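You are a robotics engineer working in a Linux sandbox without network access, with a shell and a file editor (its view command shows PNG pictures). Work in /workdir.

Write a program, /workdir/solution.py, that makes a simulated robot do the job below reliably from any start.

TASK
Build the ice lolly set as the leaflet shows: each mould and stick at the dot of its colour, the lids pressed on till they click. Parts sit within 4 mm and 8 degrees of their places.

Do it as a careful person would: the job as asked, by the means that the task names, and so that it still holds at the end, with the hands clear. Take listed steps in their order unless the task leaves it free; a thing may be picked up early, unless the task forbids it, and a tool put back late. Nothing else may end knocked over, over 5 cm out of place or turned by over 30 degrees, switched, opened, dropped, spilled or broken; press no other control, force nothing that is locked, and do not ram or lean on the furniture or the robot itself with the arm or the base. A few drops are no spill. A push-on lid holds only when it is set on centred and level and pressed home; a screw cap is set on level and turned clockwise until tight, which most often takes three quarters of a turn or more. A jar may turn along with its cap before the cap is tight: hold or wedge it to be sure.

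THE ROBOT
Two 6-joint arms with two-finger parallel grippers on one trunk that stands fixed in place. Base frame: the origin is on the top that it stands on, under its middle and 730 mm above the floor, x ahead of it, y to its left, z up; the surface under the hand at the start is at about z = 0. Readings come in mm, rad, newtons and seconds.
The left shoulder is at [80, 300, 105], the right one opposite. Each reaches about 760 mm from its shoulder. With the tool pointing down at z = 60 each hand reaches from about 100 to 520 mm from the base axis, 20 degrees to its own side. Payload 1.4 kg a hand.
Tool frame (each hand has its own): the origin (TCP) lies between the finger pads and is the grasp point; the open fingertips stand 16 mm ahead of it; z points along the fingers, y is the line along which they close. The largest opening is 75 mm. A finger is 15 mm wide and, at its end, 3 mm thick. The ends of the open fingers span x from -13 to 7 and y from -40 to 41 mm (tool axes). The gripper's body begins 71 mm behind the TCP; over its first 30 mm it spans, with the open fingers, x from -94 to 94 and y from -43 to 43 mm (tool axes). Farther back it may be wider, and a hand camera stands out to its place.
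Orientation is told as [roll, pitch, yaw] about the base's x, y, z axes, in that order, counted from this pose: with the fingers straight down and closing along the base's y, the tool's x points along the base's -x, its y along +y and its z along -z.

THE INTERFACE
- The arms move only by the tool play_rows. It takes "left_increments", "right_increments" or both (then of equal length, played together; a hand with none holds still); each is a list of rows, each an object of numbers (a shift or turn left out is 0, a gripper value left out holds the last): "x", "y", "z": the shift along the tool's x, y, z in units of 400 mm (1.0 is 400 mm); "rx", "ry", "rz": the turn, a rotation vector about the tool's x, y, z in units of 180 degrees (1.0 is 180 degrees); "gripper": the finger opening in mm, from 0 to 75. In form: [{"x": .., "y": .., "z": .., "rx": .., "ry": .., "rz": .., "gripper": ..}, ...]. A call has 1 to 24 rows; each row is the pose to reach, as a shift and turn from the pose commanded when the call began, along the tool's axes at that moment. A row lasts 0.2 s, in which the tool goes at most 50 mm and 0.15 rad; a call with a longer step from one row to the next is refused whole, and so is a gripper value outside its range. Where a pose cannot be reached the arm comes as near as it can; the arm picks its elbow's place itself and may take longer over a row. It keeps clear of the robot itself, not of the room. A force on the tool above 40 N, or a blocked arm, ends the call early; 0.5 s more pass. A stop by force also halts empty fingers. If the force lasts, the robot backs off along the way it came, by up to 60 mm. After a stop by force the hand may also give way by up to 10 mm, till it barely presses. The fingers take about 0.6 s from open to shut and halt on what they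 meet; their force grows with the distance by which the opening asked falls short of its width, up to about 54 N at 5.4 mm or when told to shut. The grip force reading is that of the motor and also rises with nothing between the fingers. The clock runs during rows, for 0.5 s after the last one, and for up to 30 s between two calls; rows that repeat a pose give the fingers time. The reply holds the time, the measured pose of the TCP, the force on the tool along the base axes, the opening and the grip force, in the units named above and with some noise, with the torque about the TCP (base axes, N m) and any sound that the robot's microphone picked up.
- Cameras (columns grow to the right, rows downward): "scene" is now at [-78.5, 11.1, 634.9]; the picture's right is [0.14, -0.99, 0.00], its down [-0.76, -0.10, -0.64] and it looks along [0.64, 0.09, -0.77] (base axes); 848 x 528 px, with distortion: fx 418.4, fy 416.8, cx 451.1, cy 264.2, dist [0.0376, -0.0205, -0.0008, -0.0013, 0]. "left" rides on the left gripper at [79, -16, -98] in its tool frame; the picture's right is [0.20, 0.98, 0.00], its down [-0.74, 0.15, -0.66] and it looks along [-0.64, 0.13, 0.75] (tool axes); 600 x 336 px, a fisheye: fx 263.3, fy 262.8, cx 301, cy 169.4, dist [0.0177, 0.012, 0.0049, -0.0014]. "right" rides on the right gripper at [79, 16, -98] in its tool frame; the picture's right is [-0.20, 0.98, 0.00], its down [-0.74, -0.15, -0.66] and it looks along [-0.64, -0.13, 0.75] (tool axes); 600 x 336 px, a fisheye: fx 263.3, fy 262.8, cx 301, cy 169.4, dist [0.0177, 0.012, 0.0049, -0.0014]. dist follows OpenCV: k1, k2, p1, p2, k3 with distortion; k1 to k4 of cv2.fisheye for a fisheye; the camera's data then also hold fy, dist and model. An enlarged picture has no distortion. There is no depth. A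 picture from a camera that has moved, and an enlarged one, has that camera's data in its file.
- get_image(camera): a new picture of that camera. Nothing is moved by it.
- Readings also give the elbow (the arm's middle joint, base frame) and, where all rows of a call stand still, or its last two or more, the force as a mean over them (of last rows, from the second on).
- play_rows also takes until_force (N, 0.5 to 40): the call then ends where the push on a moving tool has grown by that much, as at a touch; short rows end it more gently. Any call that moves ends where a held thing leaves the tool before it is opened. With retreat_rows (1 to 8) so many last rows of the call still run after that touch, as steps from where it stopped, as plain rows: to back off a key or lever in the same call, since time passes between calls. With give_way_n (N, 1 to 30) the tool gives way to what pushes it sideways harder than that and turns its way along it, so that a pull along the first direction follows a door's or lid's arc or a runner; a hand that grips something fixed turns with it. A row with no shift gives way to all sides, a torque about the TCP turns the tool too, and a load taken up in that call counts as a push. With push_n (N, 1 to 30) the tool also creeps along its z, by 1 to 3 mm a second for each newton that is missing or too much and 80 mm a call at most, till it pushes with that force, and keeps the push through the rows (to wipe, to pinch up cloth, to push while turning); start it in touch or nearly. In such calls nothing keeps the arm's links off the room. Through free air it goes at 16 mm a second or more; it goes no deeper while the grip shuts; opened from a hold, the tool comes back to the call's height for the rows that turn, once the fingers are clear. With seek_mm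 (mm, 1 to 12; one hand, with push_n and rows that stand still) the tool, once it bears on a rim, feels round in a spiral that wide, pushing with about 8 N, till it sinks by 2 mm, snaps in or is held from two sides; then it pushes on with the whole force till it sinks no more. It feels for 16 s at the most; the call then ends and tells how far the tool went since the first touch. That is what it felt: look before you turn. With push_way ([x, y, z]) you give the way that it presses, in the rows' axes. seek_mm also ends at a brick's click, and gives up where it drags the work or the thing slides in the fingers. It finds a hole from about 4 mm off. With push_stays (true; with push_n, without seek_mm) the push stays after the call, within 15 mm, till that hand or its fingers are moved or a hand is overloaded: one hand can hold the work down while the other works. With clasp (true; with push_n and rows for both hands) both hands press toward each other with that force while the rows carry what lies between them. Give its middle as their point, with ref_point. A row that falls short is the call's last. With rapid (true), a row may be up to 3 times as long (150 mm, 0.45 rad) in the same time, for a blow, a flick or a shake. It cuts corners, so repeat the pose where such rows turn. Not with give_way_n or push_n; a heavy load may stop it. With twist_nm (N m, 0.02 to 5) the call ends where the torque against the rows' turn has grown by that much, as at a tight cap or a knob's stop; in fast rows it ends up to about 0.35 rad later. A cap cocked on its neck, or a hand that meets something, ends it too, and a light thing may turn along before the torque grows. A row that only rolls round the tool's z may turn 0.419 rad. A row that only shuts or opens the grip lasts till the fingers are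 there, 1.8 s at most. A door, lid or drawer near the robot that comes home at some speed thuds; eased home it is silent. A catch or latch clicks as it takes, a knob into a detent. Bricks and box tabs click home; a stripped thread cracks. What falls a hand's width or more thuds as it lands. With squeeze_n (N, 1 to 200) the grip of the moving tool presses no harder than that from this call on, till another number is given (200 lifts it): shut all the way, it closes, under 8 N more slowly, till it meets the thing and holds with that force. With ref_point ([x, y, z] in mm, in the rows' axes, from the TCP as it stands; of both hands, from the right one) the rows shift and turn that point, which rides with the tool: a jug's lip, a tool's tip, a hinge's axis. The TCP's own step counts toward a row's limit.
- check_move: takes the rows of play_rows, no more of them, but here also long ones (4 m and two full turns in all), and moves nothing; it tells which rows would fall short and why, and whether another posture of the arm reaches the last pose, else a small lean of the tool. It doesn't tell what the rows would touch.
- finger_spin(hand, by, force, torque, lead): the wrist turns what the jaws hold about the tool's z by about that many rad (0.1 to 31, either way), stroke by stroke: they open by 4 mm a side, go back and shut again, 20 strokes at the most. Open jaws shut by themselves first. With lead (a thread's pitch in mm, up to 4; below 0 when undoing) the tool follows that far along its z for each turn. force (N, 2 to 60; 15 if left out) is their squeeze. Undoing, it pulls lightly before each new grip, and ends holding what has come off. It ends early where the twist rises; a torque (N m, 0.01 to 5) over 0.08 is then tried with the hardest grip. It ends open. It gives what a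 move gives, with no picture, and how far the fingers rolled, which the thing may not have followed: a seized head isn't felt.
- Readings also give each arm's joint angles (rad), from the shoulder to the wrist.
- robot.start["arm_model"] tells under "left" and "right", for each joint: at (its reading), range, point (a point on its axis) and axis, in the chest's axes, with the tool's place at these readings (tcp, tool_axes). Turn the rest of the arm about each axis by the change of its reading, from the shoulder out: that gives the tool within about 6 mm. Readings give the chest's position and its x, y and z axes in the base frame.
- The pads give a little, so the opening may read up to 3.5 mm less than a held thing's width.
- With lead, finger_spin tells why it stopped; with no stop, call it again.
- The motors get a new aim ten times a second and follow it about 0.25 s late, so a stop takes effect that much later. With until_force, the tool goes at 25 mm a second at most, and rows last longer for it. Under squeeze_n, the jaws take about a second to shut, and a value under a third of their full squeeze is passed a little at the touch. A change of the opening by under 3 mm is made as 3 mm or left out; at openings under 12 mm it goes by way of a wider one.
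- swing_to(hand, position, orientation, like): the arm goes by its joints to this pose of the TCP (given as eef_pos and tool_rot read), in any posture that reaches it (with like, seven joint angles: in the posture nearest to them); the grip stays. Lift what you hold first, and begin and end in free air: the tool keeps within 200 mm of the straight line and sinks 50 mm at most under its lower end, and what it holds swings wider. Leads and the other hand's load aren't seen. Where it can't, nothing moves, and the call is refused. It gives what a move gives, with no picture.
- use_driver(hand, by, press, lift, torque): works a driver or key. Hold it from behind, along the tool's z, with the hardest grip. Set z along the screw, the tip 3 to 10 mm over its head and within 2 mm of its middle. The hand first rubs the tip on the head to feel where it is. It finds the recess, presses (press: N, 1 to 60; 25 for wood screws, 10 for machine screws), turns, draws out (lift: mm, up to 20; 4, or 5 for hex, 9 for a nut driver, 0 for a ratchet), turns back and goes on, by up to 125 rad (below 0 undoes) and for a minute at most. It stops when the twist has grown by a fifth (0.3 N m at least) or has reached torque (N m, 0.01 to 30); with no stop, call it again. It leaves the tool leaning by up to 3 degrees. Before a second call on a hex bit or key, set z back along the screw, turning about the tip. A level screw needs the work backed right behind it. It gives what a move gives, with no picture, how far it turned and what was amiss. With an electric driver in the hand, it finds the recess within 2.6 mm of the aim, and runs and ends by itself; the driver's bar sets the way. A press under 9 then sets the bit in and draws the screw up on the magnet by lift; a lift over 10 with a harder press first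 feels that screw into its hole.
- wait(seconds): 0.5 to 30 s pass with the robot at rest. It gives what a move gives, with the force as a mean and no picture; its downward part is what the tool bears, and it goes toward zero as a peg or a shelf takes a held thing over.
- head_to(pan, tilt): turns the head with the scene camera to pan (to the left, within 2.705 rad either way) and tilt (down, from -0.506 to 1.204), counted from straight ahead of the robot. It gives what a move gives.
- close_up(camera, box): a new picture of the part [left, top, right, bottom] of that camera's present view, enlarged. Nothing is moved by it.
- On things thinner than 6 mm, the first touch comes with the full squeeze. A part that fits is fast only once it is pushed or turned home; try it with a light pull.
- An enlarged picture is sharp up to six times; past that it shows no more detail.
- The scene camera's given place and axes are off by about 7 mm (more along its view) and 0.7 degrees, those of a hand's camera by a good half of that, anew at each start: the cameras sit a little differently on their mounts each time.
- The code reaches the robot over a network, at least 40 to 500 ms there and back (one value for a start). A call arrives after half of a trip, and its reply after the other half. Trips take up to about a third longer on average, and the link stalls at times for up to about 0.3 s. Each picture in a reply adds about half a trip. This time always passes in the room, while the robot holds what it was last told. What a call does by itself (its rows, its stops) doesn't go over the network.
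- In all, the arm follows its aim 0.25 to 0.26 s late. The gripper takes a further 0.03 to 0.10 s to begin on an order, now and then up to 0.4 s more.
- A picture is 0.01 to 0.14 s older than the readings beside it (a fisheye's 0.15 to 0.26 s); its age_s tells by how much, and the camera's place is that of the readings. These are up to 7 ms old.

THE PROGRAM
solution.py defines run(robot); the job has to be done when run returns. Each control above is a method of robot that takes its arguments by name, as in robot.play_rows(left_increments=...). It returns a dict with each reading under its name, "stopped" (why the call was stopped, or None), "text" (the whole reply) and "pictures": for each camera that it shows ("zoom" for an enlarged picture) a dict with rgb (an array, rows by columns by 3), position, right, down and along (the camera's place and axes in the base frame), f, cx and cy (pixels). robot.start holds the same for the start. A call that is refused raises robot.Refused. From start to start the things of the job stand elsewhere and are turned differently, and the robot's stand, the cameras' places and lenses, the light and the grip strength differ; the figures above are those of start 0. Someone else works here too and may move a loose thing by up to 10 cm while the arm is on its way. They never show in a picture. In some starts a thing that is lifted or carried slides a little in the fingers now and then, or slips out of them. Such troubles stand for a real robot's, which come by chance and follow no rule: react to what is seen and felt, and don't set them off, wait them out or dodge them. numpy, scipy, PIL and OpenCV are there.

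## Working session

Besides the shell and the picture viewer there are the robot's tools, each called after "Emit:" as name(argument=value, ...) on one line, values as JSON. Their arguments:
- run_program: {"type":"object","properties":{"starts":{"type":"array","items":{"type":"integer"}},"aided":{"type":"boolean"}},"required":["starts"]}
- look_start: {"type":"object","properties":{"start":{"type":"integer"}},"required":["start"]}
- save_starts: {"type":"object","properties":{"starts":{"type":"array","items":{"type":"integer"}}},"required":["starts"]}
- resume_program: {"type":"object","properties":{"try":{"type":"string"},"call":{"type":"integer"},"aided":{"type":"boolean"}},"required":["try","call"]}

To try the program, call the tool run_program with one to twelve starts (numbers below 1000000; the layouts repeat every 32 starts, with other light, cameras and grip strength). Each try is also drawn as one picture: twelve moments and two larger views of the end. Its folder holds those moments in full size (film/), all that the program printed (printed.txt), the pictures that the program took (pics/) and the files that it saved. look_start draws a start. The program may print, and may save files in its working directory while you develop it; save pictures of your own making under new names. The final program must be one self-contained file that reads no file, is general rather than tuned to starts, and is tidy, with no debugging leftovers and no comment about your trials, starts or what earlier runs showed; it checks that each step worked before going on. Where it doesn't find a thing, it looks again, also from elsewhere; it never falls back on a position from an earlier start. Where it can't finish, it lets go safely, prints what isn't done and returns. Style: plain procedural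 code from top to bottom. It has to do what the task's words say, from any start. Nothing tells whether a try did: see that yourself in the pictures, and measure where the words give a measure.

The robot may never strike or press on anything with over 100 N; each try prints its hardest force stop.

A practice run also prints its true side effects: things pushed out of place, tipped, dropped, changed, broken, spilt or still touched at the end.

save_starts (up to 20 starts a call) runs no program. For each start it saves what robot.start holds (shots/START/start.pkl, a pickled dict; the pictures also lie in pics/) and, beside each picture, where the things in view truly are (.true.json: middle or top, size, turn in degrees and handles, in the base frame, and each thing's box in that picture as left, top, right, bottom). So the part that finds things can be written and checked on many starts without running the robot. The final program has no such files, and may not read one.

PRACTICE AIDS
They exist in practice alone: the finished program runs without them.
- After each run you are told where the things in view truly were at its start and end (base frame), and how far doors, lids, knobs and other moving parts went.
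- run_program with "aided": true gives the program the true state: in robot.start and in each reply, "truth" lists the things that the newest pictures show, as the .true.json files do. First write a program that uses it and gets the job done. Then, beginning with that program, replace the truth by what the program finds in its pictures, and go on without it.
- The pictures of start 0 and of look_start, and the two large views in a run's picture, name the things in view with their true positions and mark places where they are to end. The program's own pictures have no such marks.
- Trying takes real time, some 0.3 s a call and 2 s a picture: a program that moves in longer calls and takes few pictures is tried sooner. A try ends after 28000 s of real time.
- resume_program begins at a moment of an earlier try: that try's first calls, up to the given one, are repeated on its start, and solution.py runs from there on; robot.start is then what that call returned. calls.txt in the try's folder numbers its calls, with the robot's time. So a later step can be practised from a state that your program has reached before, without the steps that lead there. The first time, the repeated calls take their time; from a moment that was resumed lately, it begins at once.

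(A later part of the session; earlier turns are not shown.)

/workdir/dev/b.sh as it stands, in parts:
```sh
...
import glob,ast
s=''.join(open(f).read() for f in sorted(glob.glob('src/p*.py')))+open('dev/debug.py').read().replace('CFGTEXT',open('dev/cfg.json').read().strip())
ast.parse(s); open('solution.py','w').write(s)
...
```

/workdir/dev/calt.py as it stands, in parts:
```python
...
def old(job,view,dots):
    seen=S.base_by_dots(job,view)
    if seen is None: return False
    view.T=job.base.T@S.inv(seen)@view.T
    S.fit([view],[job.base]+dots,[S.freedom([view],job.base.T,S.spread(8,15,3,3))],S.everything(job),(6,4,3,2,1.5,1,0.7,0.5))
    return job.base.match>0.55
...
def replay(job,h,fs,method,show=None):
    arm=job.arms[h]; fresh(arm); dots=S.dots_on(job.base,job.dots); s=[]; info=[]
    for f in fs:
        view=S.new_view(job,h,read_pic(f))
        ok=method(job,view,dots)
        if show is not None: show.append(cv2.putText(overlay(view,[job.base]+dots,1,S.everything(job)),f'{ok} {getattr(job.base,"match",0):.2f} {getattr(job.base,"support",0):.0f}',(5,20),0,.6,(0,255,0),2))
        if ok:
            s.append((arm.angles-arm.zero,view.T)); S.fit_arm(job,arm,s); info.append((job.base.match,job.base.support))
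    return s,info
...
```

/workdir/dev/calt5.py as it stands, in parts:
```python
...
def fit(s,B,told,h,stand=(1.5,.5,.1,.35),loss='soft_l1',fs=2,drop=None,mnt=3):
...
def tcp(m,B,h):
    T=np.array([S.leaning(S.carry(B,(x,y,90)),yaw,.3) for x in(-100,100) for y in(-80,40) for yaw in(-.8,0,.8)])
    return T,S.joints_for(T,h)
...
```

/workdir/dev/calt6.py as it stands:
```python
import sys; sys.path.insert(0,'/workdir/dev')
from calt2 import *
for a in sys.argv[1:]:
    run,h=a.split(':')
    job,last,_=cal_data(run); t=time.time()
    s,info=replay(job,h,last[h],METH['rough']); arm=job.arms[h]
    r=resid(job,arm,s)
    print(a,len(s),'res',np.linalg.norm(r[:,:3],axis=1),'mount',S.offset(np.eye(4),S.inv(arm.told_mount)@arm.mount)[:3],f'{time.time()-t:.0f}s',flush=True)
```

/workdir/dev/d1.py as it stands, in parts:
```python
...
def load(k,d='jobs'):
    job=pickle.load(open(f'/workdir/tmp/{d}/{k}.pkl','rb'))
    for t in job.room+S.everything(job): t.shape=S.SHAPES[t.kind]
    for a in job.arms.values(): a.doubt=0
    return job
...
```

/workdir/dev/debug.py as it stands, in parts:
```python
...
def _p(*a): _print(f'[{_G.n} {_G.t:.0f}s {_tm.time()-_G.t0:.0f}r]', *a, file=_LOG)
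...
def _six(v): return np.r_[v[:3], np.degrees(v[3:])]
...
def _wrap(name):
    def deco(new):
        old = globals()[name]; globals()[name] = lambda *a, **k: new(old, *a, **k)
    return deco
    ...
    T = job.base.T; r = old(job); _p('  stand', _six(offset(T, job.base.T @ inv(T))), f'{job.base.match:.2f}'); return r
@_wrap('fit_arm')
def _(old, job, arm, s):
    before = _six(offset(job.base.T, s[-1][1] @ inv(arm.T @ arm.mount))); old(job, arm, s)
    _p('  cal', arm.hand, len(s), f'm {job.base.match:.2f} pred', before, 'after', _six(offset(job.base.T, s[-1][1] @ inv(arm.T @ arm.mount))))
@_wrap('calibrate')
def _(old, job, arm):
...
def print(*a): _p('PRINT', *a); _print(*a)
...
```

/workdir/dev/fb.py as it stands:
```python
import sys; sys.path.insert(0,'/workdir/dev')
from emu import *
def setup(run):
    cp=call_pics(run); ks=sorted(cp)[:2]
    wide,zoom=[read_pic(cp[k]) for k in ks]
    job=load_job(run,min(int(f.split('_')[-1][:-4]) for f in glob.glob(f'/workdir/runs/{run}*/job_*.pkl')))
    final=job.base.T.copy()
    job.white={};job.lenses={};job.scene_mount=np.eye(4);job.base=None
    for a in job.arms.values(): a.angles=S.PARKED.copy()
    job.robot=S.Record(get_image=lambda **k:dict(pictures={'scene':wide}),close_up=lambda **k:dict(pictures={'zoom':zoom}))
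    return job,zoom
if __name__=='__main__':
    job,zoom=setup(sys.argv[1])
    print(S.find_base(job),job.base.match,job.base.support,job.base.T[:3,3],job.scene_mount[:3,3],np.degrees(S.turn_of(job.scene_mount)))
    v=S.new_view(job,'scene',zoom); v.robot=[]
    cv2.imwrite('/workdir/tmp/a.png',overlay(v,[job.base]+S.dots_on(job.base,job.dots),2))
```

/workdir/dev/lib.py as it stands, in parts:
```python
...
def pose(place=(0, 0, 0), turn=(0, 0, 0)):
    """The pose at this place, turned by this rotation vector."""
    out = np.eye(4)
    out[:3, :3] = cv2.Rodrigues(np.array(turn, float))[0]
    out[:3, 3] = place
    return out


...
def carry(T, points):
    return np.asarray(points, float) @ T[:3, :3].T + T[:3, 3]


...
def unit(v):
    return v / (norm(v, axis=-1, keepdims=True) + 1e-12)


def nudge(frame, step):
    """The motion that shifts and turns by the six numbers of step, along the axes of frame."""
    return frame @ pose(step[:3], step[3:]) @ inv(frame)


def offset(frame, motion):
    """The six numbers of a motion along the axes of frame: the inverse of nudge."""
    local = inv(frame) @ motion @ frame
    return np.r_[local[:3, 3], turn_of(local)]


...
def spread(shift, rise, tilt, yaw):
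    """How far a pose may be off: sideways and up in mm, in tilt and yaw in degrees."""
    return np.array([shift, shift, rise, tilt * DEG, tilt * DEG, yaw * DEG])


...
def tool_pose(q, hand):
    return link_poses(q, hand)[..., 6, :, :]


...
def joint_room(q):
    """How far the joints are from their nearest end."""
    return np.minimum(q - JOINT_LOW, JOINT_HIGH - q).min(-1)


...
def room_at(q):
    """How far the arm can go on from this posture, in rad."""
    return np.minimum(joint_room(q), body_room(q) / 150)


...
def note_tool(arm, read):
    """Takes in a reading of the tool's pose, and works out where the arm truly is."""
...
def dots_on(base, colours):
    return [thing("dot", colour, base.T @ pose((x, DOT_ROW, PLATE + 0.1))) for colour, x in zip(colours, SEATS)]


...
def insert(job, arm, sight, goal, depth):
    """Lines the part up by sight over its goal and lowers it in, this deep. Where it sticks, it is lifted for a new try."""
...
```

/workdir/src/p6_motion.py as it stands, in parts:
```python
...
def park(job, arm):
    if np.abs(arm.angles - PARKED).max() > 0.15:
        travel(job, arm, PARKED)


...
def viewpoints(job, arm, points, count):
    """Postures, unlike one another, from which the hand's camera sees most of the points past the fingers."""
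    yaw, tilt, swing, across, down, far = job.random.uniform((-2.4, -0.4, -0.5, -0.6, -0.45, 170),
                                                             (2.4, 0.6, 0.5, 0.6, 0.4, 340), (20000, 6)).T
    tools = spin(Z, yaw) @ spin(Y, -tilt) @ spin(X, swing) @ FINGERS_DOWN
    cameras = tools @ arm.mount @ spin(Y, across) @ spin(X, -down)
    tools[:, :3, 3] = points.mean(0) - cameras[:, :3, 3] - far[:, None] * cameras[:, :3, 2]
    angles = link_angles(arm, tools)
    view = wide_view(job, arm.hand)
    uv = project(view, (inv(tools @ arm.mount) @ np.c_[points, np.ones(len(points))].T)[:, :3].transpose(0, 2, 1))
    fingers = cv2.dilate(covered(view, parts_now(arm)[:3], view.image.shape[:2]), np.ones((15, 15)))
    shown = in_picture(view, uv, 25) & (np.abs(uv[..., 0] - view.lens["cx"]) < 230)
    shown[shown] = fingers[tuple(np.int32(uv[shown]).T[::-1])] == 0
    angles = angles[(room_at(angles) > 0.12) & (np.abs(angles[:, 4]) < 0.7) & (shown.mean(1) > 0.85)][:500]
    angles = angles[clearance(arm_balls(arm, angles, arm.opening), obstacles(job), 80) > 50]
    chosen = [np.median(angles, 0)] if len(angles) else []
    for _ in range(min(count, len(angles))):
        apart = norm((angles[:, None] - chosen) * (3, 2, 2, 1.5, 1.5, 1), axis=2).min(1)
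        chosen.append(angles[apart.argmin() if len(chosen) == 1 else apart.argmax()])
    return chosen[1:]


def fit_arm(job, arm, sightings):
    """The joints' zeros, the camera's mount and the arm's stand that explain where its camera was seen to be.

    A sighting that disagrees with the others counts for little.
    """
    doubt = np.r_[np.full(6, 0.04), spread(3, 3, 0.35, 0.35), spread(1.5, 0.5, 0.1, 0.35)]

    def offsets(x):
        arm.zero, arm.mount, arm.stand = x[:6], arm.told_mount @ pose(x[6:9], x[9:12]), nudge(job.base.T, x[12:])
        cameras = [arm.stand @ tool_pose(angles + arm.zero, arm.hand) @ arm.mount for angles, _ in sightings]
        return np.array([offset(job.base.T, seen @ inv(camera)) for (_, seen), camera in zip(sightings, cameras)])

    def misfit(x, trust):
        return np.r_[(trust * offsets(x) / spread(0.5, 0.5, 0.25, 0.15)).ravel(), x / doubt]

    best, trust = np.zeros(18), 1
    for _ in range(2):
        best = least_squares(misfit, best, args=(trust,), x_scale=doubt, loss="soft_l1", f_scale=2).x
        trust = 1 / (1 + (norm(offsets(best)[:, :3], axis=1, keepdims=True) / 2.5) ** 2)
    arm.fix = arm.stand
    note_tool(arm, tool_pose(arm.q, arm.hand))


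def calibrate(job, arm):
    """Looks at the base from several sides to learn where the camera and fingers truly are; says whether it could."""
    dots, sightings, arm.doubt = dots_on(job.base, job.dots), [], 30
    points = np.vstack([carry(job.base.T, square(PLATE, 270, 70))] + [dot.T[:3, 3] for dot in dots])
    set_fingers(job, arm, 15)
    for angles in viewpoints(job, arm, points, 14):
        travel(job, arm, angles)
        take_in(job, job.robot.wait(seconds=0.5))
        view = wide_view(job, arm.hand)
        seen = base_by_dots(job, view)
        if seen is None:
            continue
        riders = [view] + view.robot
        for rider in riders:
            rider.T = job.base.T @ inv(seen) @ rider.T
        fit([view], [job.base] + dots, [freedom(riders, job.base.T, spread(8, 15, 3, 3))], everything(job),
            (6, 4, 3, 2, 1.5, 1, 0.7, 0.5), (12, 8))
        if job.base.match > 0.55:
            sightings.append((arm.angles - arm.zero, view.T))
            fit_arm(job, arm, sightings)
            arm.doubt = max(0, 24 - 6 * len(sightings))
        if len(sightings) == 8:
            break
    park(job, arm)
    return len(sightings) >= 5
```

```bash
cd /workdir; tail -n +24 runs/068_start224/log.txt | cut -c1-330; sed -n 75,110p runs/068_start224/calls.txt
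```

```text
[27 28s 71r]     route left 54 gaps 62 32 32 [-0.3 -0.6  2.2  1.4 -0.4 -1.9]
[30 34s 76r]   cal left 2 m 0.86 pred [ 10.  -10.4   3.3   0.7  -0.9   0.1] after [ 0.  -0.2  0.3  0.2  0.2  0. ]
[30 34s 76r]     route left 22 gaps 34 33 59 [-1.3 -0.4  2.2  1.1  0.4 -1.1]
[33 38s 79r]   cal left 3 m 0.74 pred [-1.1  0.9  1.   0.6  0.4  0.2] after [-0.4 -0.2  0.4  0.5  0.1  0.1]
[33 38s 79r]     route left 66 gaps 66 43 48 [ 0.  -0.1  1.9  1.3 -0.4 -0. ]
[36 45s 84r]   cal left 4 m 0.69 pred [-0.3  1.1  0.9 -0.1 -0.  -0.2] after [-0.2  0.2  0.3  0.   0.  -0.1]
[36 45s 84r]     route left 16 gaps 48 19 19 [-0.6 -0.7  2.6  0.7 -0.   0.6]
[39 49s 88r]   cal left 5 m 0.66 pred [-1.1 -0.1 -0.4 -0.2 -0.   0.2] after [-0.5 -0.  -0.  -0.1 -0.   0.2]
[39 49s 88r]     route left 32 gaps 18 18 56 [-0.8  0.7  1.   1.4 -0.1  1.8]
[42 54s 93r]   cal left 6 m 0.79 pred [-0.4 -1.6 -1.7  0.3  0.2  0.2] after [-0.2 -0.2 -0.3  0.2  0.1  0.1]
[42 54s 93r]     route left 35 gaps 55 55 70 [-1.3  0.5  1.   1.4  0.5  1.1]
[45 59s 98r]   cal left 7 m 0.83 pred [ 0.7 -1.6 -1.1 -0.1 -0.1 -0.1] after [ 0.2 -0.7 -0.5 -0.  -0.1 -0. ]
[45 59s 98r]     route left 62 gaps 69 69 80 [-0.9  0.   1.9  1.2  0.  -1.4]
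[48 66s 104r]   cal left 8 m 0.93 pred [ 0.1 -0.6  0.   0.2  0.3 -0. ] after [ 0.  -0.4  0.   0.1  0.3 -0. ]
[48 66s 104r]     route left 66 gaps 80 28 28 [ 0.  -0.6  1.2  1.4  0.   0. ]
[49 72s 106r] calibrated left zero [ 0.1 -0.2 -0.7 -0.9  1.6  0.2] mount [-0.2  2.2  7.4  0.1  0.2  0.2] stand [-0.6 -2.7  0.1  0.3  0.   0.5]
[51 72s 110r]   stand [ 0.1 -0.   0.   0.   0.   0. ] 0.76
[52 75s 110r]     fingers 15 -> 14.9 0.1
[53 75s 112r]     route right 53 gaps 25 25 50 [ 1.   0.4  1.4  1.1 -0.  -0.4]
[56 81s 115r]   cal right 1 m 0.84 pred [-0.6 10.3  1.8  0.5 -0.3  0.4] after [-0.  0.  0. -0. -0.  0.]
[56 81s 115r]     route right 36 gaps 62 41 43 [ 1.  -0.6  2.5  0.6  0.2  0.8]
[59 86s 118r]   cal right 2 m 0.61 pred [ 16.7 -11.9  -0.9  -1.4  -1.4  -2. ] after [ 0.3 -0.4  0.6 -0.5 -0.3 -1. ]
[59 86s 119r]     route right 32 gaps 41 41 68 [0.5 0.7 1.  1.3 0.4 1.5]
[62 90s 123r]   cal right 3 m 0.71 pred [-39.   -1.    3.8   0.3   1.6   1.1] after [-0.6 -0.1 -0.6  0.1  2.4  0.3]
[62 90s 123r]     route right 15 gaps 72 52 52 [0.5 0.  1.9 0.8 0.4 1.1]
[65 94s 126r]     route right 35 gaps 51 47 66 [ 1.3 -0.2  2.1  0.9 -0.5 -0.8]
[68 99s 129r]     route right 25 gaps 67 22 64 [ 1.3  0.8  0.9  1.3 -0.6 -1.2]
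[71 103s 133r]     route right 25 gaps 64 63 74 [ 0.8  0.7  0.7  1.4  0.3 -1.2]
[74 107s 136r]     route right 28 gaps 74 74 74 [ 0.6 -0.4  2.1  0.9  0.1 -0.4]
[77 111s 138r]     route right 48 gaps 74 50 55 [ 1.3  0.   2.   1.  -0.1  0.6]
[80 117s 141r]     route right 14 gaps 55 50 59 [ 0.9  0.   1.9  1.3 -0.1  1.4]
[83 120s 143r]     route right 58 gaps 59 59 74 [ 0.5  0.1  1.5  1.3  0.4 -0.3]
[86 126s 146r]     route right 30 gaps 74 71 71 [ 1.3  0.4  1.5  0.7 -0.5 -1.3]
[89 130s 149r]     route right 16 gaps 71 45 45 [ 1.  -0.   2.1  0.5 -0.1 -0.6]
[92 134s 151r]     route right 34 gaps 44 40 53 [ 0.8  0.6  1.1  1.3 -0.2  0.7]
[95 138s 154r]     route right 48 gaps 52 -12 -12 [ 0.  -0.6  1.2  1.4  0.   0. ]
[96 143s 155r] PRINT Giving up: the right arm is not where it was sent
[98 146s 155r]     route right 5 gaps 22 -12 -12 [ 0.  -0.6  1.2  1.4  0.   0. ]
[99 147s 156r] PRINT The hands are not yet clear: the right arm is not where it was sent
[101 150s 156r]     route right 5 gaps 22 -12 -12 [ 0.  -0.6  1.2  1.4  0.   0. ]
[102 151s 157r] PRINT The hands are not yet clear: the right arm is not where it was sent
[104 154s 158r]     route right 5 gaps 24 -12 -12 [ 0.  -0.6  1.2  1.4  0.   0. ]
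[105 155s 158r] PRINT The hands are not yet clear: the right arm is not where it was sent
[105 155s 158r] PRINT Not in place: blue deck, blue frame, blue frame, purple mould, purple stick, yellow mould, yellow stick, red mould, red stick, orange mould, orange stick, green mould, green stick, pink filler, white lid, white lid, white lid, white lid, white lid
[105 155s 158r] END NoneType: None

75 110.2 s play_rows
76 111.4 s wait
77 111.5 s get_image
78 115.8 s play_rows
79 116.9 s wait
80 117.0 s get_image
81 118.9 s play_rows
82 120.0 s wait
83 120.1 s get_image
84 125.0 s play_rows
85 126.1 s wait
86 126.2 s get_image
87 129.3 s play_rows
88 130.4 s wait
89 130.5 s get_image
90 132.6 s play_rows
91 133.7 s wait
92 133.8 s get_image
93 137.1 s play_rows
94 138.2 s wait
95 138.3 s get_image
96 143.0 s play_rows
97 144.7 s wait
98 145.5 s swing_to
99 147.2 s play_rows
100 148.8 s wait
101 149.7 s swing_to
102 151.1 s play_rows
103 152.7 s wait
104 153.6 s swing_to
105 155.1 s play_rows
```

```bash
cd /workdir; grep -n -B8 -A8 "PRINT Trying" runs/068_start223/log.txt | cut -c1-420
```

```text
321-[527 676s 670r]   look place hand [-0.1  1.3 -0.9  0.1 -0.1  0. ] | [-0.1  0.  -0.3 -0.2  0.1 -0.4] | lid 0.91/291 mould 0.71/66
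322-[527 676s 670r] PLACED white lid [321.  107.1  88.2] yaw -82.1 tilt 0.2 m 0.91/291 off [-1.1 -0.5 -0.3]
323-[529 676s 676r] PLAN white lid [199.4 271.    8.8] yaw 5.5 tilt 10.6 m 0.98/200 x None left cost 10.4 skew 0 tilt 36 ['28 [ 0.  -5.5 22.1] [ 0.   0.6 -0.8]'] 
324-[529 676s 676r]     route left 51 gaps 32 13 13 [-0.9 -0.   2.4  1.3  0.4 -0.4]
325-[531 686s 680r]     settle (3, 2) x 1 z 60.3 left [ 1.1 -1.1  1.1] 0.1deg F [-1.5  0.2 -0.3]
326-[533 686s 683r]   look come_to hand [ 0.2  0.1 -1.6  0.   0.  -0. ] | [ 0.   0.   0.2  0.6 -1.4  0.2] | lid 1.00/202
327-[534 688s 684r]     settle (1.5, 3) x 1 z 47.3 left [ 1.1 -0.7  1. ] 0.3deg F [1.8 2.1 2. ]
328-[535 689s 684r]    TEXT ["left hand out of reach, approached as far as the arm can: row 1 (row 1: the arm would meet the robot's body; short by 7.0 mm and 0.017 rad)"]
329:[535 689s 684r] PRINT Trying again: the left arm was stopped: out of reach
330-[537 692s 686r]     route left 69 gaps 9 9 29 [ 0.  -0.6  1.2  1.4  0.   0. ]
331-[541 699s 695r] PLAN white lid [199.4 271.    9. ] yaw 5.7 tilt 12.0 m 1.00/202 x None left cost 10.5 skew 0 tilt 32 ['28 [ 0.  -3.7 20.9] [ 0.   0.5 -0.9]'] 
332-[541 699s 695r]     route left 56 gaps 27 11 11 [-0.9 -0.1  2.4  1.3  0.4 -0.4]
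333-[543 709s 698r]     settle (3, 2) x 1 z 59.0 left [ 1.4 -0.9  0.1] 0.3deg F [ 0.4 -0.2  1.3]
334-[545 709s 701r]   look come_to hand [ 0.1  0.  -1.6  0.  -0.  -0.1] | [-0.1 -0.1  0.1  0.3 -0.2 -0.1] | lid 0.86/189
335-[547 712s 702r]     settle (1.5, 3) x 2 z 46.2 left [ 0.7 -1.2  0. ] 0.2deg F [-0.7  2.3 -0.2]
336-[548 713s 703r]    TEXT ["left hand out of reach, approached as far as the arm can: row 2 (row 2: the arm would meet the robot's body; short by 12.0 mm and 0.0 rad)"]
337:[548 713s 703r] PRINT Trying again: the left arm was stopped: out of reach
338-[550 716s 705r]     route left 67 gaps 8 8 29 [ 0.  -0.6  1.2  1.4  0.   0. ]
339-[601 724s 731r] PLAN DRAG white lid [199.3 270.9   9.1] yaw 5.6 tilt 12.2 m 0.86/189 right 7.150273305928342 [ -30.9 -114.2] [ 20.   61.3 -76.4]
340-[602 745s 732r]     route right 89 gaps 21 21 40 [ 1.3  0.8  1.1  0.6 -0.  -0.9]
341-[605 754s 735r]     settle (3, 2) x 1 z 73.1 left [-1.7 -0.5 -2.7] 0.6deg F [0.7 1.4 1.4]
342-[607 754s 739r]   look come_to hand [-0.4 -0.7 -2.6  0.  -0.1  0. ] | [-0.2 -0.3  0.3 -0.3  0.7  0.1] | lid 0.99/314
343-[609 757s 740r]     settle (1.5, 3) x 2 z 60.4 left [-0.1  0.5 -0.4] 0.1deg F [-2.1 -7.6 -2.1]
344-[610 758s 740r]     settle (1.2, 3) x 1 z 41.4 left [-0.5 -0.6 -2. ] 0.3deg F [0.3 0.2 2.3]
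345-[613 762s 743r]     press 3 moved [-0.6 -2.6 -3. ] high None clicks 4
```

View /workdir/runs/068_start224/film.png

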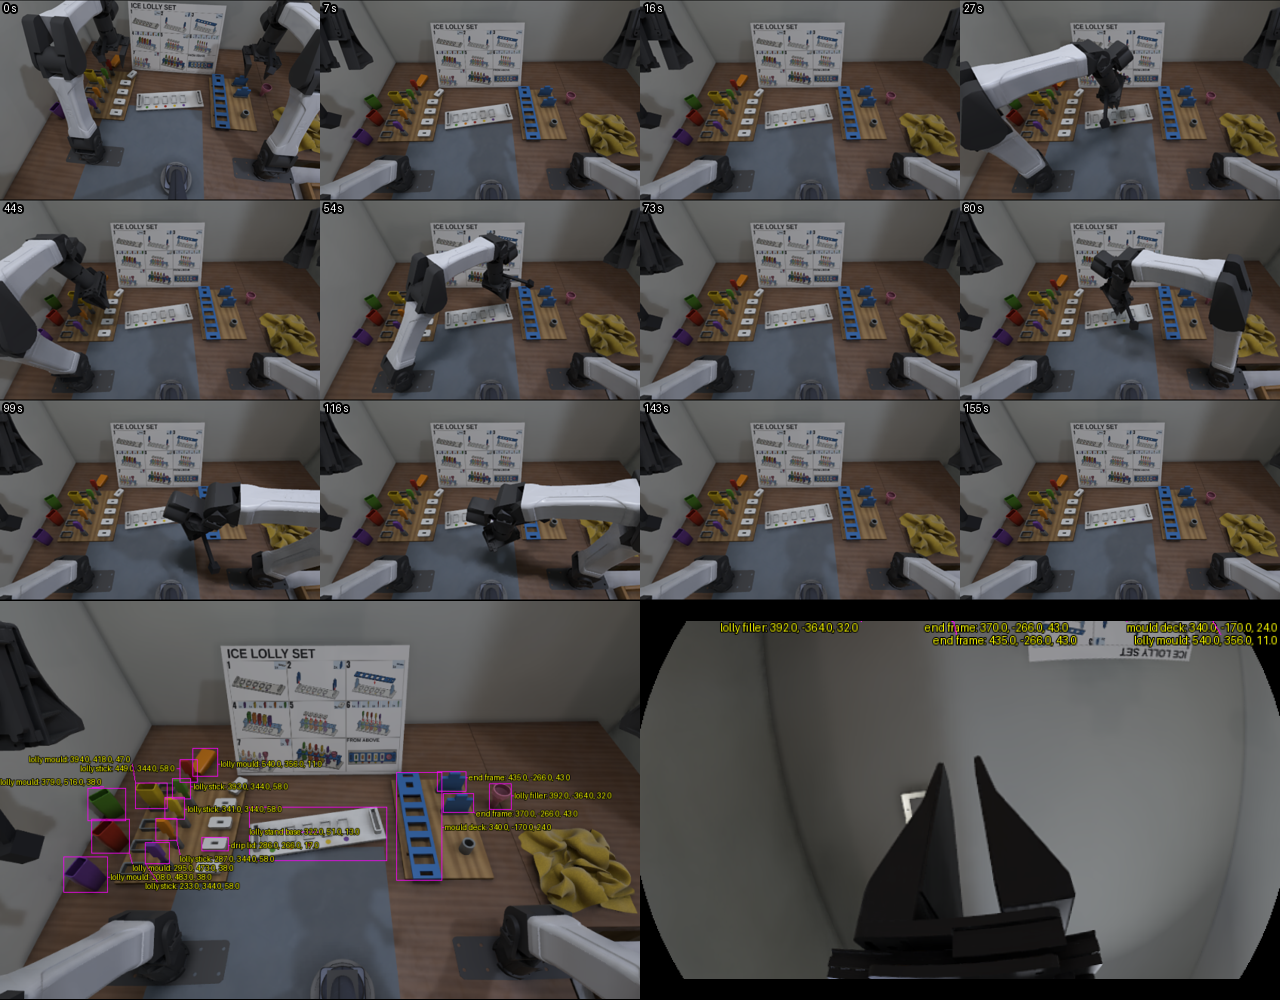

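```bash
cd /workdir; cat dev/fb2.py; ls runs/068_start224/pics | head -50 | tr '\n' ' '; head -12 runs/068_start224/calls.txt; cat runs/068_start224/pics/000_right.json | head -30 | tr -d '\n '
```

```text
import sys; sys.path.insert(0,'/workdir/dev')
from fb import *
for d in sorted(glob.glob('/workdir/runs/06[45]_*')+glob.glob('/workdir/runs/05[269]_*')):
    run=d.split('/')[-1]
    try: job,zoom=setup(run)
    except Exception as e: print(run,'x',e); continue
    wide=S.wide_view(job,'scene'); found=S.row_of_dots(wide)
    if found is None: print(run,'no dots'); continue
    S.find_base(job); way=1 if list(job.dots)==list(found[0]) else -1
    job.scene_mount=np.eye(4)
    view=S.new_view(job,'scene',zoom); told=view.T
    out=[]
    span=np.linalg.norm(found[1][-1]-found[1][0])
    for far in (0,-12,12,-6,6):
        t0=time.time()
        base=S.thing('base','white',S.base_under(found[1][::way])); 
        view.T=S.pose(far*S.unit(base.T[:3,3]-told[:3,3]))@told
        marks=S.dots_on(base,found[0][::way])
        S.fit([view],[base]+marks,[S.freedom([base]+marks,base.T,S.spread(20,0.01,0.002,3)),S.freedom([view],told,S.spread(5,6,0.5,0.5))],[],(3,2,1.5,1,0.7,0.4,0.3))
        m=S.inv(told)@view.T
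        out.append(f"{base.support:.0f} {base.match:.2f} {m[2,3]:5.1f} {np.degrees(S.turn_of(m))}")
    print(run,f'{span:.1f}',' | '.join(out),f'{time.time()-t0:.1f}s',flush=True)
000_left.json 000_left.png 000_right.json 000_right.png 000_scene.json 000_scene.png 006_scene.json 006_scene.png 007_zoom.json 007_zoom.png 009_scene.json 009_scene.png 010_scene.json 010_scene.png 011_zoom.json 011_zoom.png 012_zoom.json 012_zoom.png 013_zoom.json 013_zoom.png 014_zoom.json 014_zoom.png 015_zoom.json 015_zoom.png 016_zoom.json 016_zoom.png 018_zoom.json 018_zoom.png 019_zoom.json 019_zoom.png 020_zoom.json 020_zoom.png 021_zoom.json 021_zoom.png 022_zoom.json 022_zoom.png 023_zoom.json 023_zoom.png 025_zoom.json 025_zoom.png 027_left.json 027_left.png 031_left.json 031_left.png 035_left.json 035_left.png 039_left.json 039_left.png 043_left.json 043_left.png 1 1.2 s head_to
2 3.7 s play_rows
3 6.1 s play_rows
4 7.2 s head_to
5 7.3 s get_image
6 7.7 s close_up
7 9.7 s head_to
8 9.8 s get_image
9 10.1 s get_image
10 10.3 s close_up
11 12.1 s close_up
12 12.8 s close_up
{"position":[322.2,-279.1,219.9],"right":[0.2043,0.9789,0.0056],"down":[0.752,-0.1605,0.6393],"along":[0.6267,-0.1264,-0.7689],"f":263.3,"cx":301.0,"cy":169.4,"fy":262.8,"dist":[0.0177,0.012,0.0049,-0.0014],"model":"fisheye","age_s":0.205}
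```

```bash
cd /workdir; cat > dev/calt7.py <<'E'
import sys; sys.path.insert(0,'/workdir/dev')
from emu import *
D={}; [D.update(pickle.load(open(f'/workdir/tmp/cal{i}.pkl','rb'))) for i in(0,1)]
rows=[]
for (run,h,name),(s,info,r,B,told,q) in D.items():
    for (a,T),(m,sup),e in zip(s,info,r):
        c=S.carry(S.inv(B),T[:3,3]); far=np.hypot(abs(c[0])+135,c[1])
        rows.append((name=='rough',np.degrees(np.arctan2(c[2],np.hypot(c[0],c[1]))),np.degrees(np.arctan2(c[2],far)),m,np.linalg.norm(e[:3]),np.linalg.norm(c)))
R=np.array(rows)
for col,name,edges in((1,'elev',(0,20,25,30,35,40,50,60,90)),(2,'far elev',(0,15,18,21,24,28,32,40,90)),(3,'match',(.5,.6,.65,.7,.75,.8,.9,1.01))):
    print(name)
    for a,b in zip(edges,edges[1:]):
        for k in(0,1):
            x=R[(R[:,0]==k)&(R[:,col]>=a)&(R[:,col]<b),4]
            print(f'  {a}-{b} {"rough" if k else "old"} n {len(x)} med {np.median(x) if len(x) else 0:.1f} >3: {(x>3).sum()} >6: {(x>6).sum()}',end='   |')
        print()
E
NOBUILD=1 python3 dev/calt7.py
```

```text
elev
  0-20 old n 22 med 1.1 >3: 6 >6: 3   |  0-20 rough n 17 med 0.9 >3: 5 >6: 1   |
  20-25 old n 40 med 1.0 >3: 6 >6: 5   |  20-25 rough n 43 med 1.0 >3: 12 >6: 10   |
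  25-30 old n 150 med 0.8 >3: 11 >6: 5   |  25-30 rough n 153 med 0.8 >3: 5 >6: 3   |
  30-35 old n 117 med 0.8 >3: 5 >6: 2   |  30-35 rough n 117 med 0.7 >3: 3 >6: 0   |
  35-40 old n 92 med 0.7 >3: 4 >6: 1   |  35-40 rough n 92 med 0.7 >3: 3 >6: 1   |
  40-50 old n 217 med 0.8 >3: 4 >6: 2   |  40-50 rough n 218 med 0.7 >3: 2 >6: 1   |
  50-60 old n 44 med 0.7 >3: 0 >6: 0   |  50-60 rough n 44 med 0.7 >3: 0 >6: 0   |
  60-90 old n 61 med 0.8 >3: 0 >6: 0   |  60-90 rough n 61 med 0.7 >3: 0 >6: 0   |
far elev
  0-15 old n 24 med 1.2 >3: 7 >6: 6   |  0-15 rough n 17 med 1.7 >3: 7 >6: 6   |
  15-18 old n 20 med 1.3 >3: 5 >6: 2   |  15-18 rough n 24 med 2.2 >3: 10 >6: 5   |
  18-21 old n 94 med 0.9 >3: 11 >6: 5   |  18-21 rough n 97 med 0.8 >3: 5 >6: 3   |
  21-24 old n 126 med 0.8 >3: 4 >6: 2   |  21-24 rough n 125 med 0.8 >3: 2 >6: 0   |
  24-28 old n 100 med 0.8 >3: 4 >6: 1   |  24-28 rough n 102 med 0.8 >3: 4 >6: 1   |
  28-32 old n 128 med 0.7 >3: 3 >6: 1   |  28-32 rough n 126 med 0.6 >3: 1 >6: 0   |
  32-40 old n 168 med 0.7 >3: 2 >6: 1   |  32-40 rough n 171 med 0.7 >3: 1 >6: 1   |
  40-90 old n 83 med 0.8 >3: 0 >6: 0   |  40-90 rough n 83 med 0.7 >3: 0 >6: 0   |
match
  0.5-0.6 old n 9 med 1.5 >3: 4 >6: 4   |  0.5-0.6 rough n 9 med 0.9 >3: 2 >6: 2   |
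  0.6-0.65 old n 40 med 0.9 >3: 2 >6: 1   |  0.6-0.65 rough n 40 med 0.8 >3: 5 >6: 4   |
  0.65-0.7 old n 95 med 0.8 >3: 6 >6: 6   |  0.65-0.7 rough n 87 med 0.9 >3: 6 >6: 5   |
  0.7-0.75 old n 96 med 0.8 >3: 7 >6: 3   |  0.7-0.75 rough n 87 med 0.8 >3: 4 >6: 3   |
  0.75-0.8 old n 143 med 0.8 >3: 9 >6: 0   |  0.75-0.8 rough n 151 med 0.8 >3: 8 >6: 1   |
  0.8-0.9 old n 282 med 0.7 >3: 6 >6: 3   |  0.8-0.9 rough n 295 med 0.7 >3: 5 >6: 1   |
  0.9-1.01 old n 78 med 0.7 >3: 2 >6: 1   |  0.9-1.01 rough n 76 med 0.8 >3: 0 >6: 0   |
```

```bash
cd /workdir; cat > dev/calt8.py <<'E'
import sys; sys.path.insert(0,'/workdir/dev')
from emu import *
from scipy.optimize import least_squares
D={}; [D.update(pickle.load(open(f'/workdir/tmp/cal{i}.pkl','rb'))) for i in(0,1)]
DEG=S.DEG
def lin(s,B,told,h):
    A=np.array([a for a,_ in s])
    def offs(x):
        C=S.nudge(B,x[12:])@S.tool_pose(A+x[:6],h)@told@S.pose(x[6:9],x[9:12])
        return np.array([S.offset(B,seen@S.inv(c)) for (_,seen),c in zip(s,C)]).ravel()
    d=np.r_[np.full(6,.03),S.spread(4,4,.35,.35),S.spread(6,.5,.3,.6)]; n=np.tile(S.spread(.5,.5,.25,.15),len(s))
    x=least_squares(lambda x:np.r_[offs(x)/n,x/d],np.zeros(18),x_scale=d,loss='soft_l1',f_scale=2).x
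    r=offs(x); J=np.array([(offs(x+1e-3*d*e)-r)/(1e-3*d@e) for e in np.eye(18)]).T
    return -J,r-J@x    # y = H x + noise
if __name__=='__main__':
  L=[]
  for (run,h,name),(s,info,r,B,told,q) in D.items():
    if name!='rough': continue
    good=[x for x,e in zip(s,r) if np.linalg.norm(e[:3])<2.5]
    if len(good)>=6: L.append(lin(good,B,told,h))
  P=np.r_[np.full(6,.03),S.spread(4,4,.35,.35),S.spread(6,.5,.3,.6)]**2; N=S.spread(.5,.5,.25,.15)**2
  for it in range(300):
    a=np.zeros(18); b=np.zeros(6); c=0; ms=[]
    for H,y in L:
        n=np.tile(N,len(y)//6); C=np.linalg.inv(H.T@(H/n[:,None])+np.diag(1/P)); m=C@H.T@(y/n); ms.append(m)
        a+=m**2+np.diag(C); b+=((y-H@m)**2+np.einsum('ij,jk,ik->i',H,C,H)).reshape(-1,6).sum(0); c+=len(y)//6
    P,N=a/len(L),b/c
  k=np.r_[[57.3]*6,1,1,1,[57.3]*3,1,1,1,[57.3]*3]; np.set_printoptions(precision=2)
  print(len(L)); print('prior',(np.sqrt(P)*k).reshape(3,6)); print('mean',(np.mean(ms,0)*k).reshape(3,6)); print('max',(np.abs(ms).max(0)*k).reshape(3,6)); print('noise',np.sqrt(N)*k[-6:])
E
OMP_NUM_THREADS=1 NOBUILD=1 python3 dev/calt8.py
```

```text
92
prior [[0.62 0.24 0.33 1.72 1.32 2.25]
 [2.44 2.75 4.73 0.26 0.27 0.15]
 [4.74 9.26 2.38 0.72 0.24 0.09]]
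mean [[ 0.18 -0.07 -0.14  0.12 -0.11 -0.16]
 [ 0.1   0.65 -0.43 -0.01  0.08  0.02]
 [-0.31  2.68  1.41  0.64  0.    0.  ]]
max [[ 1.68  0.39  0.57  4.04  3.29  5.54]
 [ 6.52  9.05 11.43  0.65  0.58  0.17]
 [12.14 22.88  5.09  1.25  0.46  0.05]]
noise [0.55 0.67 0.6  0.35 0.19 0.17]
```

```bash
cd /workdir; cat > dev/calt9.py <<'E'
import sys; sys.path.insert(0,'/workdir/dev')
from calt5 import *
from calt8 import lin
DEG=S.DEG
d=np.r_[np.array([.7,.4,.4,2.3,2.3,2.3])*DEG,S.spread(3,4,.3,.3),S.spread(7,.5,.25,.4)]; N=S.spread(.6,.6,.3,.17)
def solve(H,y,keep):
    i=(np.array(keep,int)[:,None]*6+np.arange(6)).ravel(); n=np.tile(N,len(keep))
    A=np.vstack([H[i]/n[:,None],np.diag(1/d)]); b=np.r_[y[i]/n,np.zeros(18)]
    x=np.linalg.lstsq(A,b,rcond=None)[0]; return x,((A@x-b)**2).sum()
def consensus(H,y,n,lim):
    keep=list(range(n))
    while keep:
        c=[solve(H,y,keep[:k]+keep[k+1:])[1] for k in range(len(keep))]
        if solve(H,y,keep)[1]<min(c)+lim: break
        del keep[int(np.argmin(c))]
    return keep
G=[];rows=[]
for (run,h,name),(s,info,r,B,told,q) in D.items():
    if name!='rough': continue
    H,y=lin(s,B,told,h); n=len(s); e=np.linalg.norm(r[:,:3],axis=1)
    good=[k for k in range(n) if e[k]<2.5]
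    base=solve(H,y,good)[1]
    for k in range(n): G.append((e[k],(base-solve(H,y,[j for j in good if j!=k])[1]) if k in good else solve(H,y,good+[k])[1]-base))
    ref,_=fit([s[k] for k in good],B,told,h); _,Q=tcp(ref,B,h); Q=Q[S.joint_room(Q)>-.3]
    P=lambda m:(m[2]@S.tool_pose(Q+m[0],h))[:,:3,3]
    keep=consensus(H,y,n,35); x=solve(H,y,keep)[0]; m=(x[:6],told@S.pose(x[6:9],x[9:12]),S.nudge(B,x[12:]))
    early=[]
    for j in(1,2,3,4):
        xx=solve(H,y,consensus(H,y,j,35))[0]; mm=(xx[:6],told@S.pose(xx[6:9],xx[9:12]),S.nudge(B,xx[12:]))
        early+=[np.linalg.norm(P(mm)-P(ref),axis=1).mean(),np.linalg.norm(P(fit(s[:j],B,told,h)[0])-P(ref),axis=1).mean()]
    rows.append([n-len(keep),np.linalg.norm(P(m)-P(ref),axis=1).mean(),(P(m)-P(ref))[:,2].mean(),np.linalg.norm(S.inv(m[1])[:3,3]-S.inv(ref[1])[:3,3])]+early)
G=np.array(G); rows=np.array(rows); np.set_printoptions(precision=2)
print('good',np.percentile(G[G[:,0]<2.5,1],(50,90,99,100))); print('bad',G[G[:,0]>=2.5][np.argsort(G[G[:,0]>=2.5,0])].T)
print(np.percentile(rows,(0,10,50,90,100),axis=0))
E
OMP_NUM_THREADS=1 NOBUILD=1 python3 dev/calt9.py
```

```text
good [  4.05  11.81  32.92 102.22]
bad [[  2.54   2.66   2.7    2.72   2.76   2.77   2.92   3.11   3.18   3.26   3.33   3.43   3.65   4.11   4.2    4.49   4.5    4.83   5.05   5.44   5.78   6.64   7.06
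    7.37   7.74   9.49  10.17  10.23  10.56  10.67  10.71  10.78  11.27  11.74  11.8   13.47  16.51]
 [ 26.36  27.39 104.08  38.77  92.66  21.76  89.61 137.79  41.35 145.17  41.18 135.43  34.15  77.24  88.44  62.63  35.72  63.57  84.62  81.07  83.81 131.3  787.87
  262.43 143.69 211.37 234.47 214.56 264.88 189.68 256.71 347.75 294.1  330.52 305.16 375.49 744.04]]
[[ 0.    0.15 -1.34  0.04  1.92  1.44  0.91  0.88  0.36  0.48  0.28  0.37]
 [ 0.    0.32 -0.62  0.16  2.45  3.23  1.58  1.78  0.76  1.22  0.47  0.63]
 [ 0.    0.56 -0.25  0.43  4.51  5.99  2.78  4.2   1.66  2.59  1.27  1.75]
 [ 1.    0.87  0.28  0.85  7.22  8.57  6.21  9.7   3.92  9.21  2.66  4.37]
 [ 3.    1.92  0.7   1.87  9.38 11.89  9.3  20.24  7.67 19.88  7.48 14.06]]
```

```bash
cd /workdir; python3 - <<'E'
import sys; sys.path.insert(0,'dev'); from rep import rep
s=open('src/p6_motion.py').read()
a=s.index('def fit_arm'); b=s.index('def calibrate')
s=s[:a]+'''def fit_arm(job, arm, sightings):
    """Finds the joints' zeros, the camera's mount and the arm's stand that best explain where its camera was seen to be.

    Gives the sum of the squared misfits.
    """
    doubt = np.r_[np.array([0.7, 0.4, 0.4, 2.3, 2.3, 2.3]) * DEG, spread(3, 4, 0.3, 0.3), spread(7, 0.5, 0.25, 0.4)]

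    def misfit(x):
        arm.zero, arm.mount, arm.stand = x[:6], arm.told_mount @ pose(x[6:9], x[9:12]), nudge(job.base.T, x[12:])
        cameras = [arm.stand @ tool_pose(angles + arm.zero, arm.hand) @ arm.mount for angles, _ in sightings]
        offs = [offset(job.base.T, seen @ inv(camera)) for (_, seen), camera in zip(sightings, cameras)]
        return np.concatenate([off / spread(0.6, 0.6, 0.3, 0.17) for off in offs] + [x / doubt])

    left = misfit(least_squares(misfit, np.zeros(18), x_scale=doubt, ftol=1e-3).x)
    arm.fix = arm.stand
    note_tool(arm, tool_pose(arm.q, arm.hand))
    return left @ left


def fit_to_agreeing(job, arm, sightings):
    """Fits the arm to the sightings, without those that disagree with the rest. Gives how many are left."""
    while True:
        rests = [sightings[:k] + sightings[k + 1:] for k in range(len(sightings))]
        costs = [fit_arm(job, arm, rest) for rest in rests]
        if fit_arm(job, arm, sightings) < min(costs, default=0) + 35:
            return len(sightings)
        sightings = rests[np.argmin(costs)]


'''+s[b:]
open('src/p6_motion.py','w').write(s)
rep('p6','''    dots, sightings, arm.doubt = dots_on(job.base, job.dots), [], 30
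''','''    dots, sightings, count, arm.doubt = dots_on(job.base, job.dots), [], 0, 30
''')
rep('p6','''            fit_arm(job, arm, sightings)
            arm.doubt = max(0, 24 - 6 * len(sightings))
        if len(sightings) == 8:
            break
    park(job, arm)
    return len(sightings) >= 5
''','''            count = fit_to_agreeing(job, arm, sightings)
            arm.doubt = max(0, 24 - 6 * count)
        if count >= 8:
            break
    park(job, arm)
    return count >= 5
''')
rep('p6','''    """Postures, unlike one another, from which the hand's camera sees most of the points past the fingers."""''',
'''    """Postures, unlike one another, from which the hand's camera looks down on most of the points past the fingers."""''')
rep('p6','''    angles = angles[(room_at(angles) > 0.12) & (np.abs(angles[:, 4]) < 0.7) & (shown.mean(1) > 0.85)][:500]
''','''    steep = unit((tools @ arm.mount)[:, None, :3, 3] - points)[..., 2].min(1) > 0.35
    angles = angles[(room_at(angles) > 0.12) & (np.abs(angles[:, 4]) < 0.7) & (shown.mean(1) > 0.85) & steep][:500]
''')
s=open('dev/debug.py').read()
s=s.replace("""@_wrap('fit_arm')
def _(old, job, arm, s):
    before = _six(offset(job.base.T, s[-1][1] @ inv(arm.T @ arm.mount))); old(job, arm, s)
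    _p('  cal', arm.hand, len(s), f'm {job.base.match:.2f} pred', before, 'after', _six(offset(job.base.T, s[-1][1] @ inv(arm.T @ arm.mount))))
""","""@_wrap('fit_to_agreeing')
def _(old, job, arm, s):
    before = _six(offset(job.base.T, s[-1][1] @ inv(arm.T @ arm.mount))); n = old(job, arm, s)
    _p('  cal', arm.hand, len(s), n, f'm {job.base.match:.2f} pred', before, 'after', _six(offset(job.base.T, s[-1][1] @ inv(arm.T @ arm.mount)))); return n
""")
open('dev/debug.py','w').write(s)
E
sed -i 's/S.fit_arm(job,arm,s); info/job.count=S.fit_to_agreeing(job,arm,s); info/' dev/calt.py
sed -i "s/print(a,len(s),'res'/print(a,len(s),job.count,'res'/" dev/calt6.py
python3 dev/calt6.py 067_start195:left 059_start154:right 067_start214:right 059_start149:right 067_start219:right 065_start200:left 059_start180:right 065_start201:left; cat dev/fb.py | head -20
```

```text
067_start195:left 13 13 res [0.6 0.3 0.4 0.3 0.9 0.4 0.5 0.3 0.6 0.5 0.7 0.4 0.7] mount [ 0.2 -1.2  3.4] 31s
059_start154:right 8 7 res [0.3 0.9 6.4 0.8 1.4 1.2 1.  0.6] mount [-1.3  1.7  9.3] 14s
067_start214:right 8 7 res [ 0.8  1.4  0.6 12.1  1.1  0.8  0.5  0.2] mount [-1.5 -0.6  2.3] 11s
059_start149:right 13 12 res [0.5 1.3 0.5 0.6 1.9 0.2 0.6 0.3 0.7 0.9 0.5 0.4 0.7] mount [-2.3  2.7 -8.2] 40s
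067_start219:right 10 9 res [0.3 9.5 0.6 0.6 0.7 0.4 0.5 0.7 1.1 0.9] mount [0.3 2.4 9. ] 20s
065_start200:left 8 7 res [0.6 0.4 0.2 5.9 0.5 0.3 0.8 0.3] mount [ 1.9  2.1 -5.8] 12s
059_start180:right 8 7 res [ 0.7 15.   0.8  0.8  0.7  0.7  0.6  0.4] mount [ 0.3 -4.2 -5.2] 12s
065_start201:left 8 6 res [0.9 2.3 1.2 4.7 1.2 0.8 0.3 2.3] mount [ 8.1  0.5 -4.9] 12s
import sys; sys.path.insert(0,'/workdir/dev')
from emu import *
def setup(run):
    cp=call_pics(run); ks=sorted(cp)[:2]
    wide,zoom=[read_pic(cp[k]) for k in ks]
    job=load_job(run,min(int(f.split('_')[-1][:-4]) for f in glob.glob(f'/workdir/runs/{run}*/job_*.pkl')))
    final=job.base.T.copy()
    job.white={};job.lenses={};job.scene_mount=np.eye(4);job.base=None
    for a in job.arms.values(): a.angles=S.PARKED.copy()
    job.robot=S.Record(get_image=lambda **k:dict(pictures={'scene':wide}),close_up=lambda **k:dict(pictures={'zoom':zoom}))
    return job,zoom
if __name__=='__main__':
    job,zoom=setup(sys.argv[1])
    print(S.find_base(job),job.base.match,job.base.support,job.base.T[:3,3],job.scene_mount[:3,3],np.degrees(S.turn_of(job.scene_mount)))
    v=S.new_view(job,'scene',zoom); v.robot=[]
    cv2.imwrite('/workdir/tmp/a.png',overlay(v,[job.base]+S.dots_on(job.base,job.dots),2))
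```

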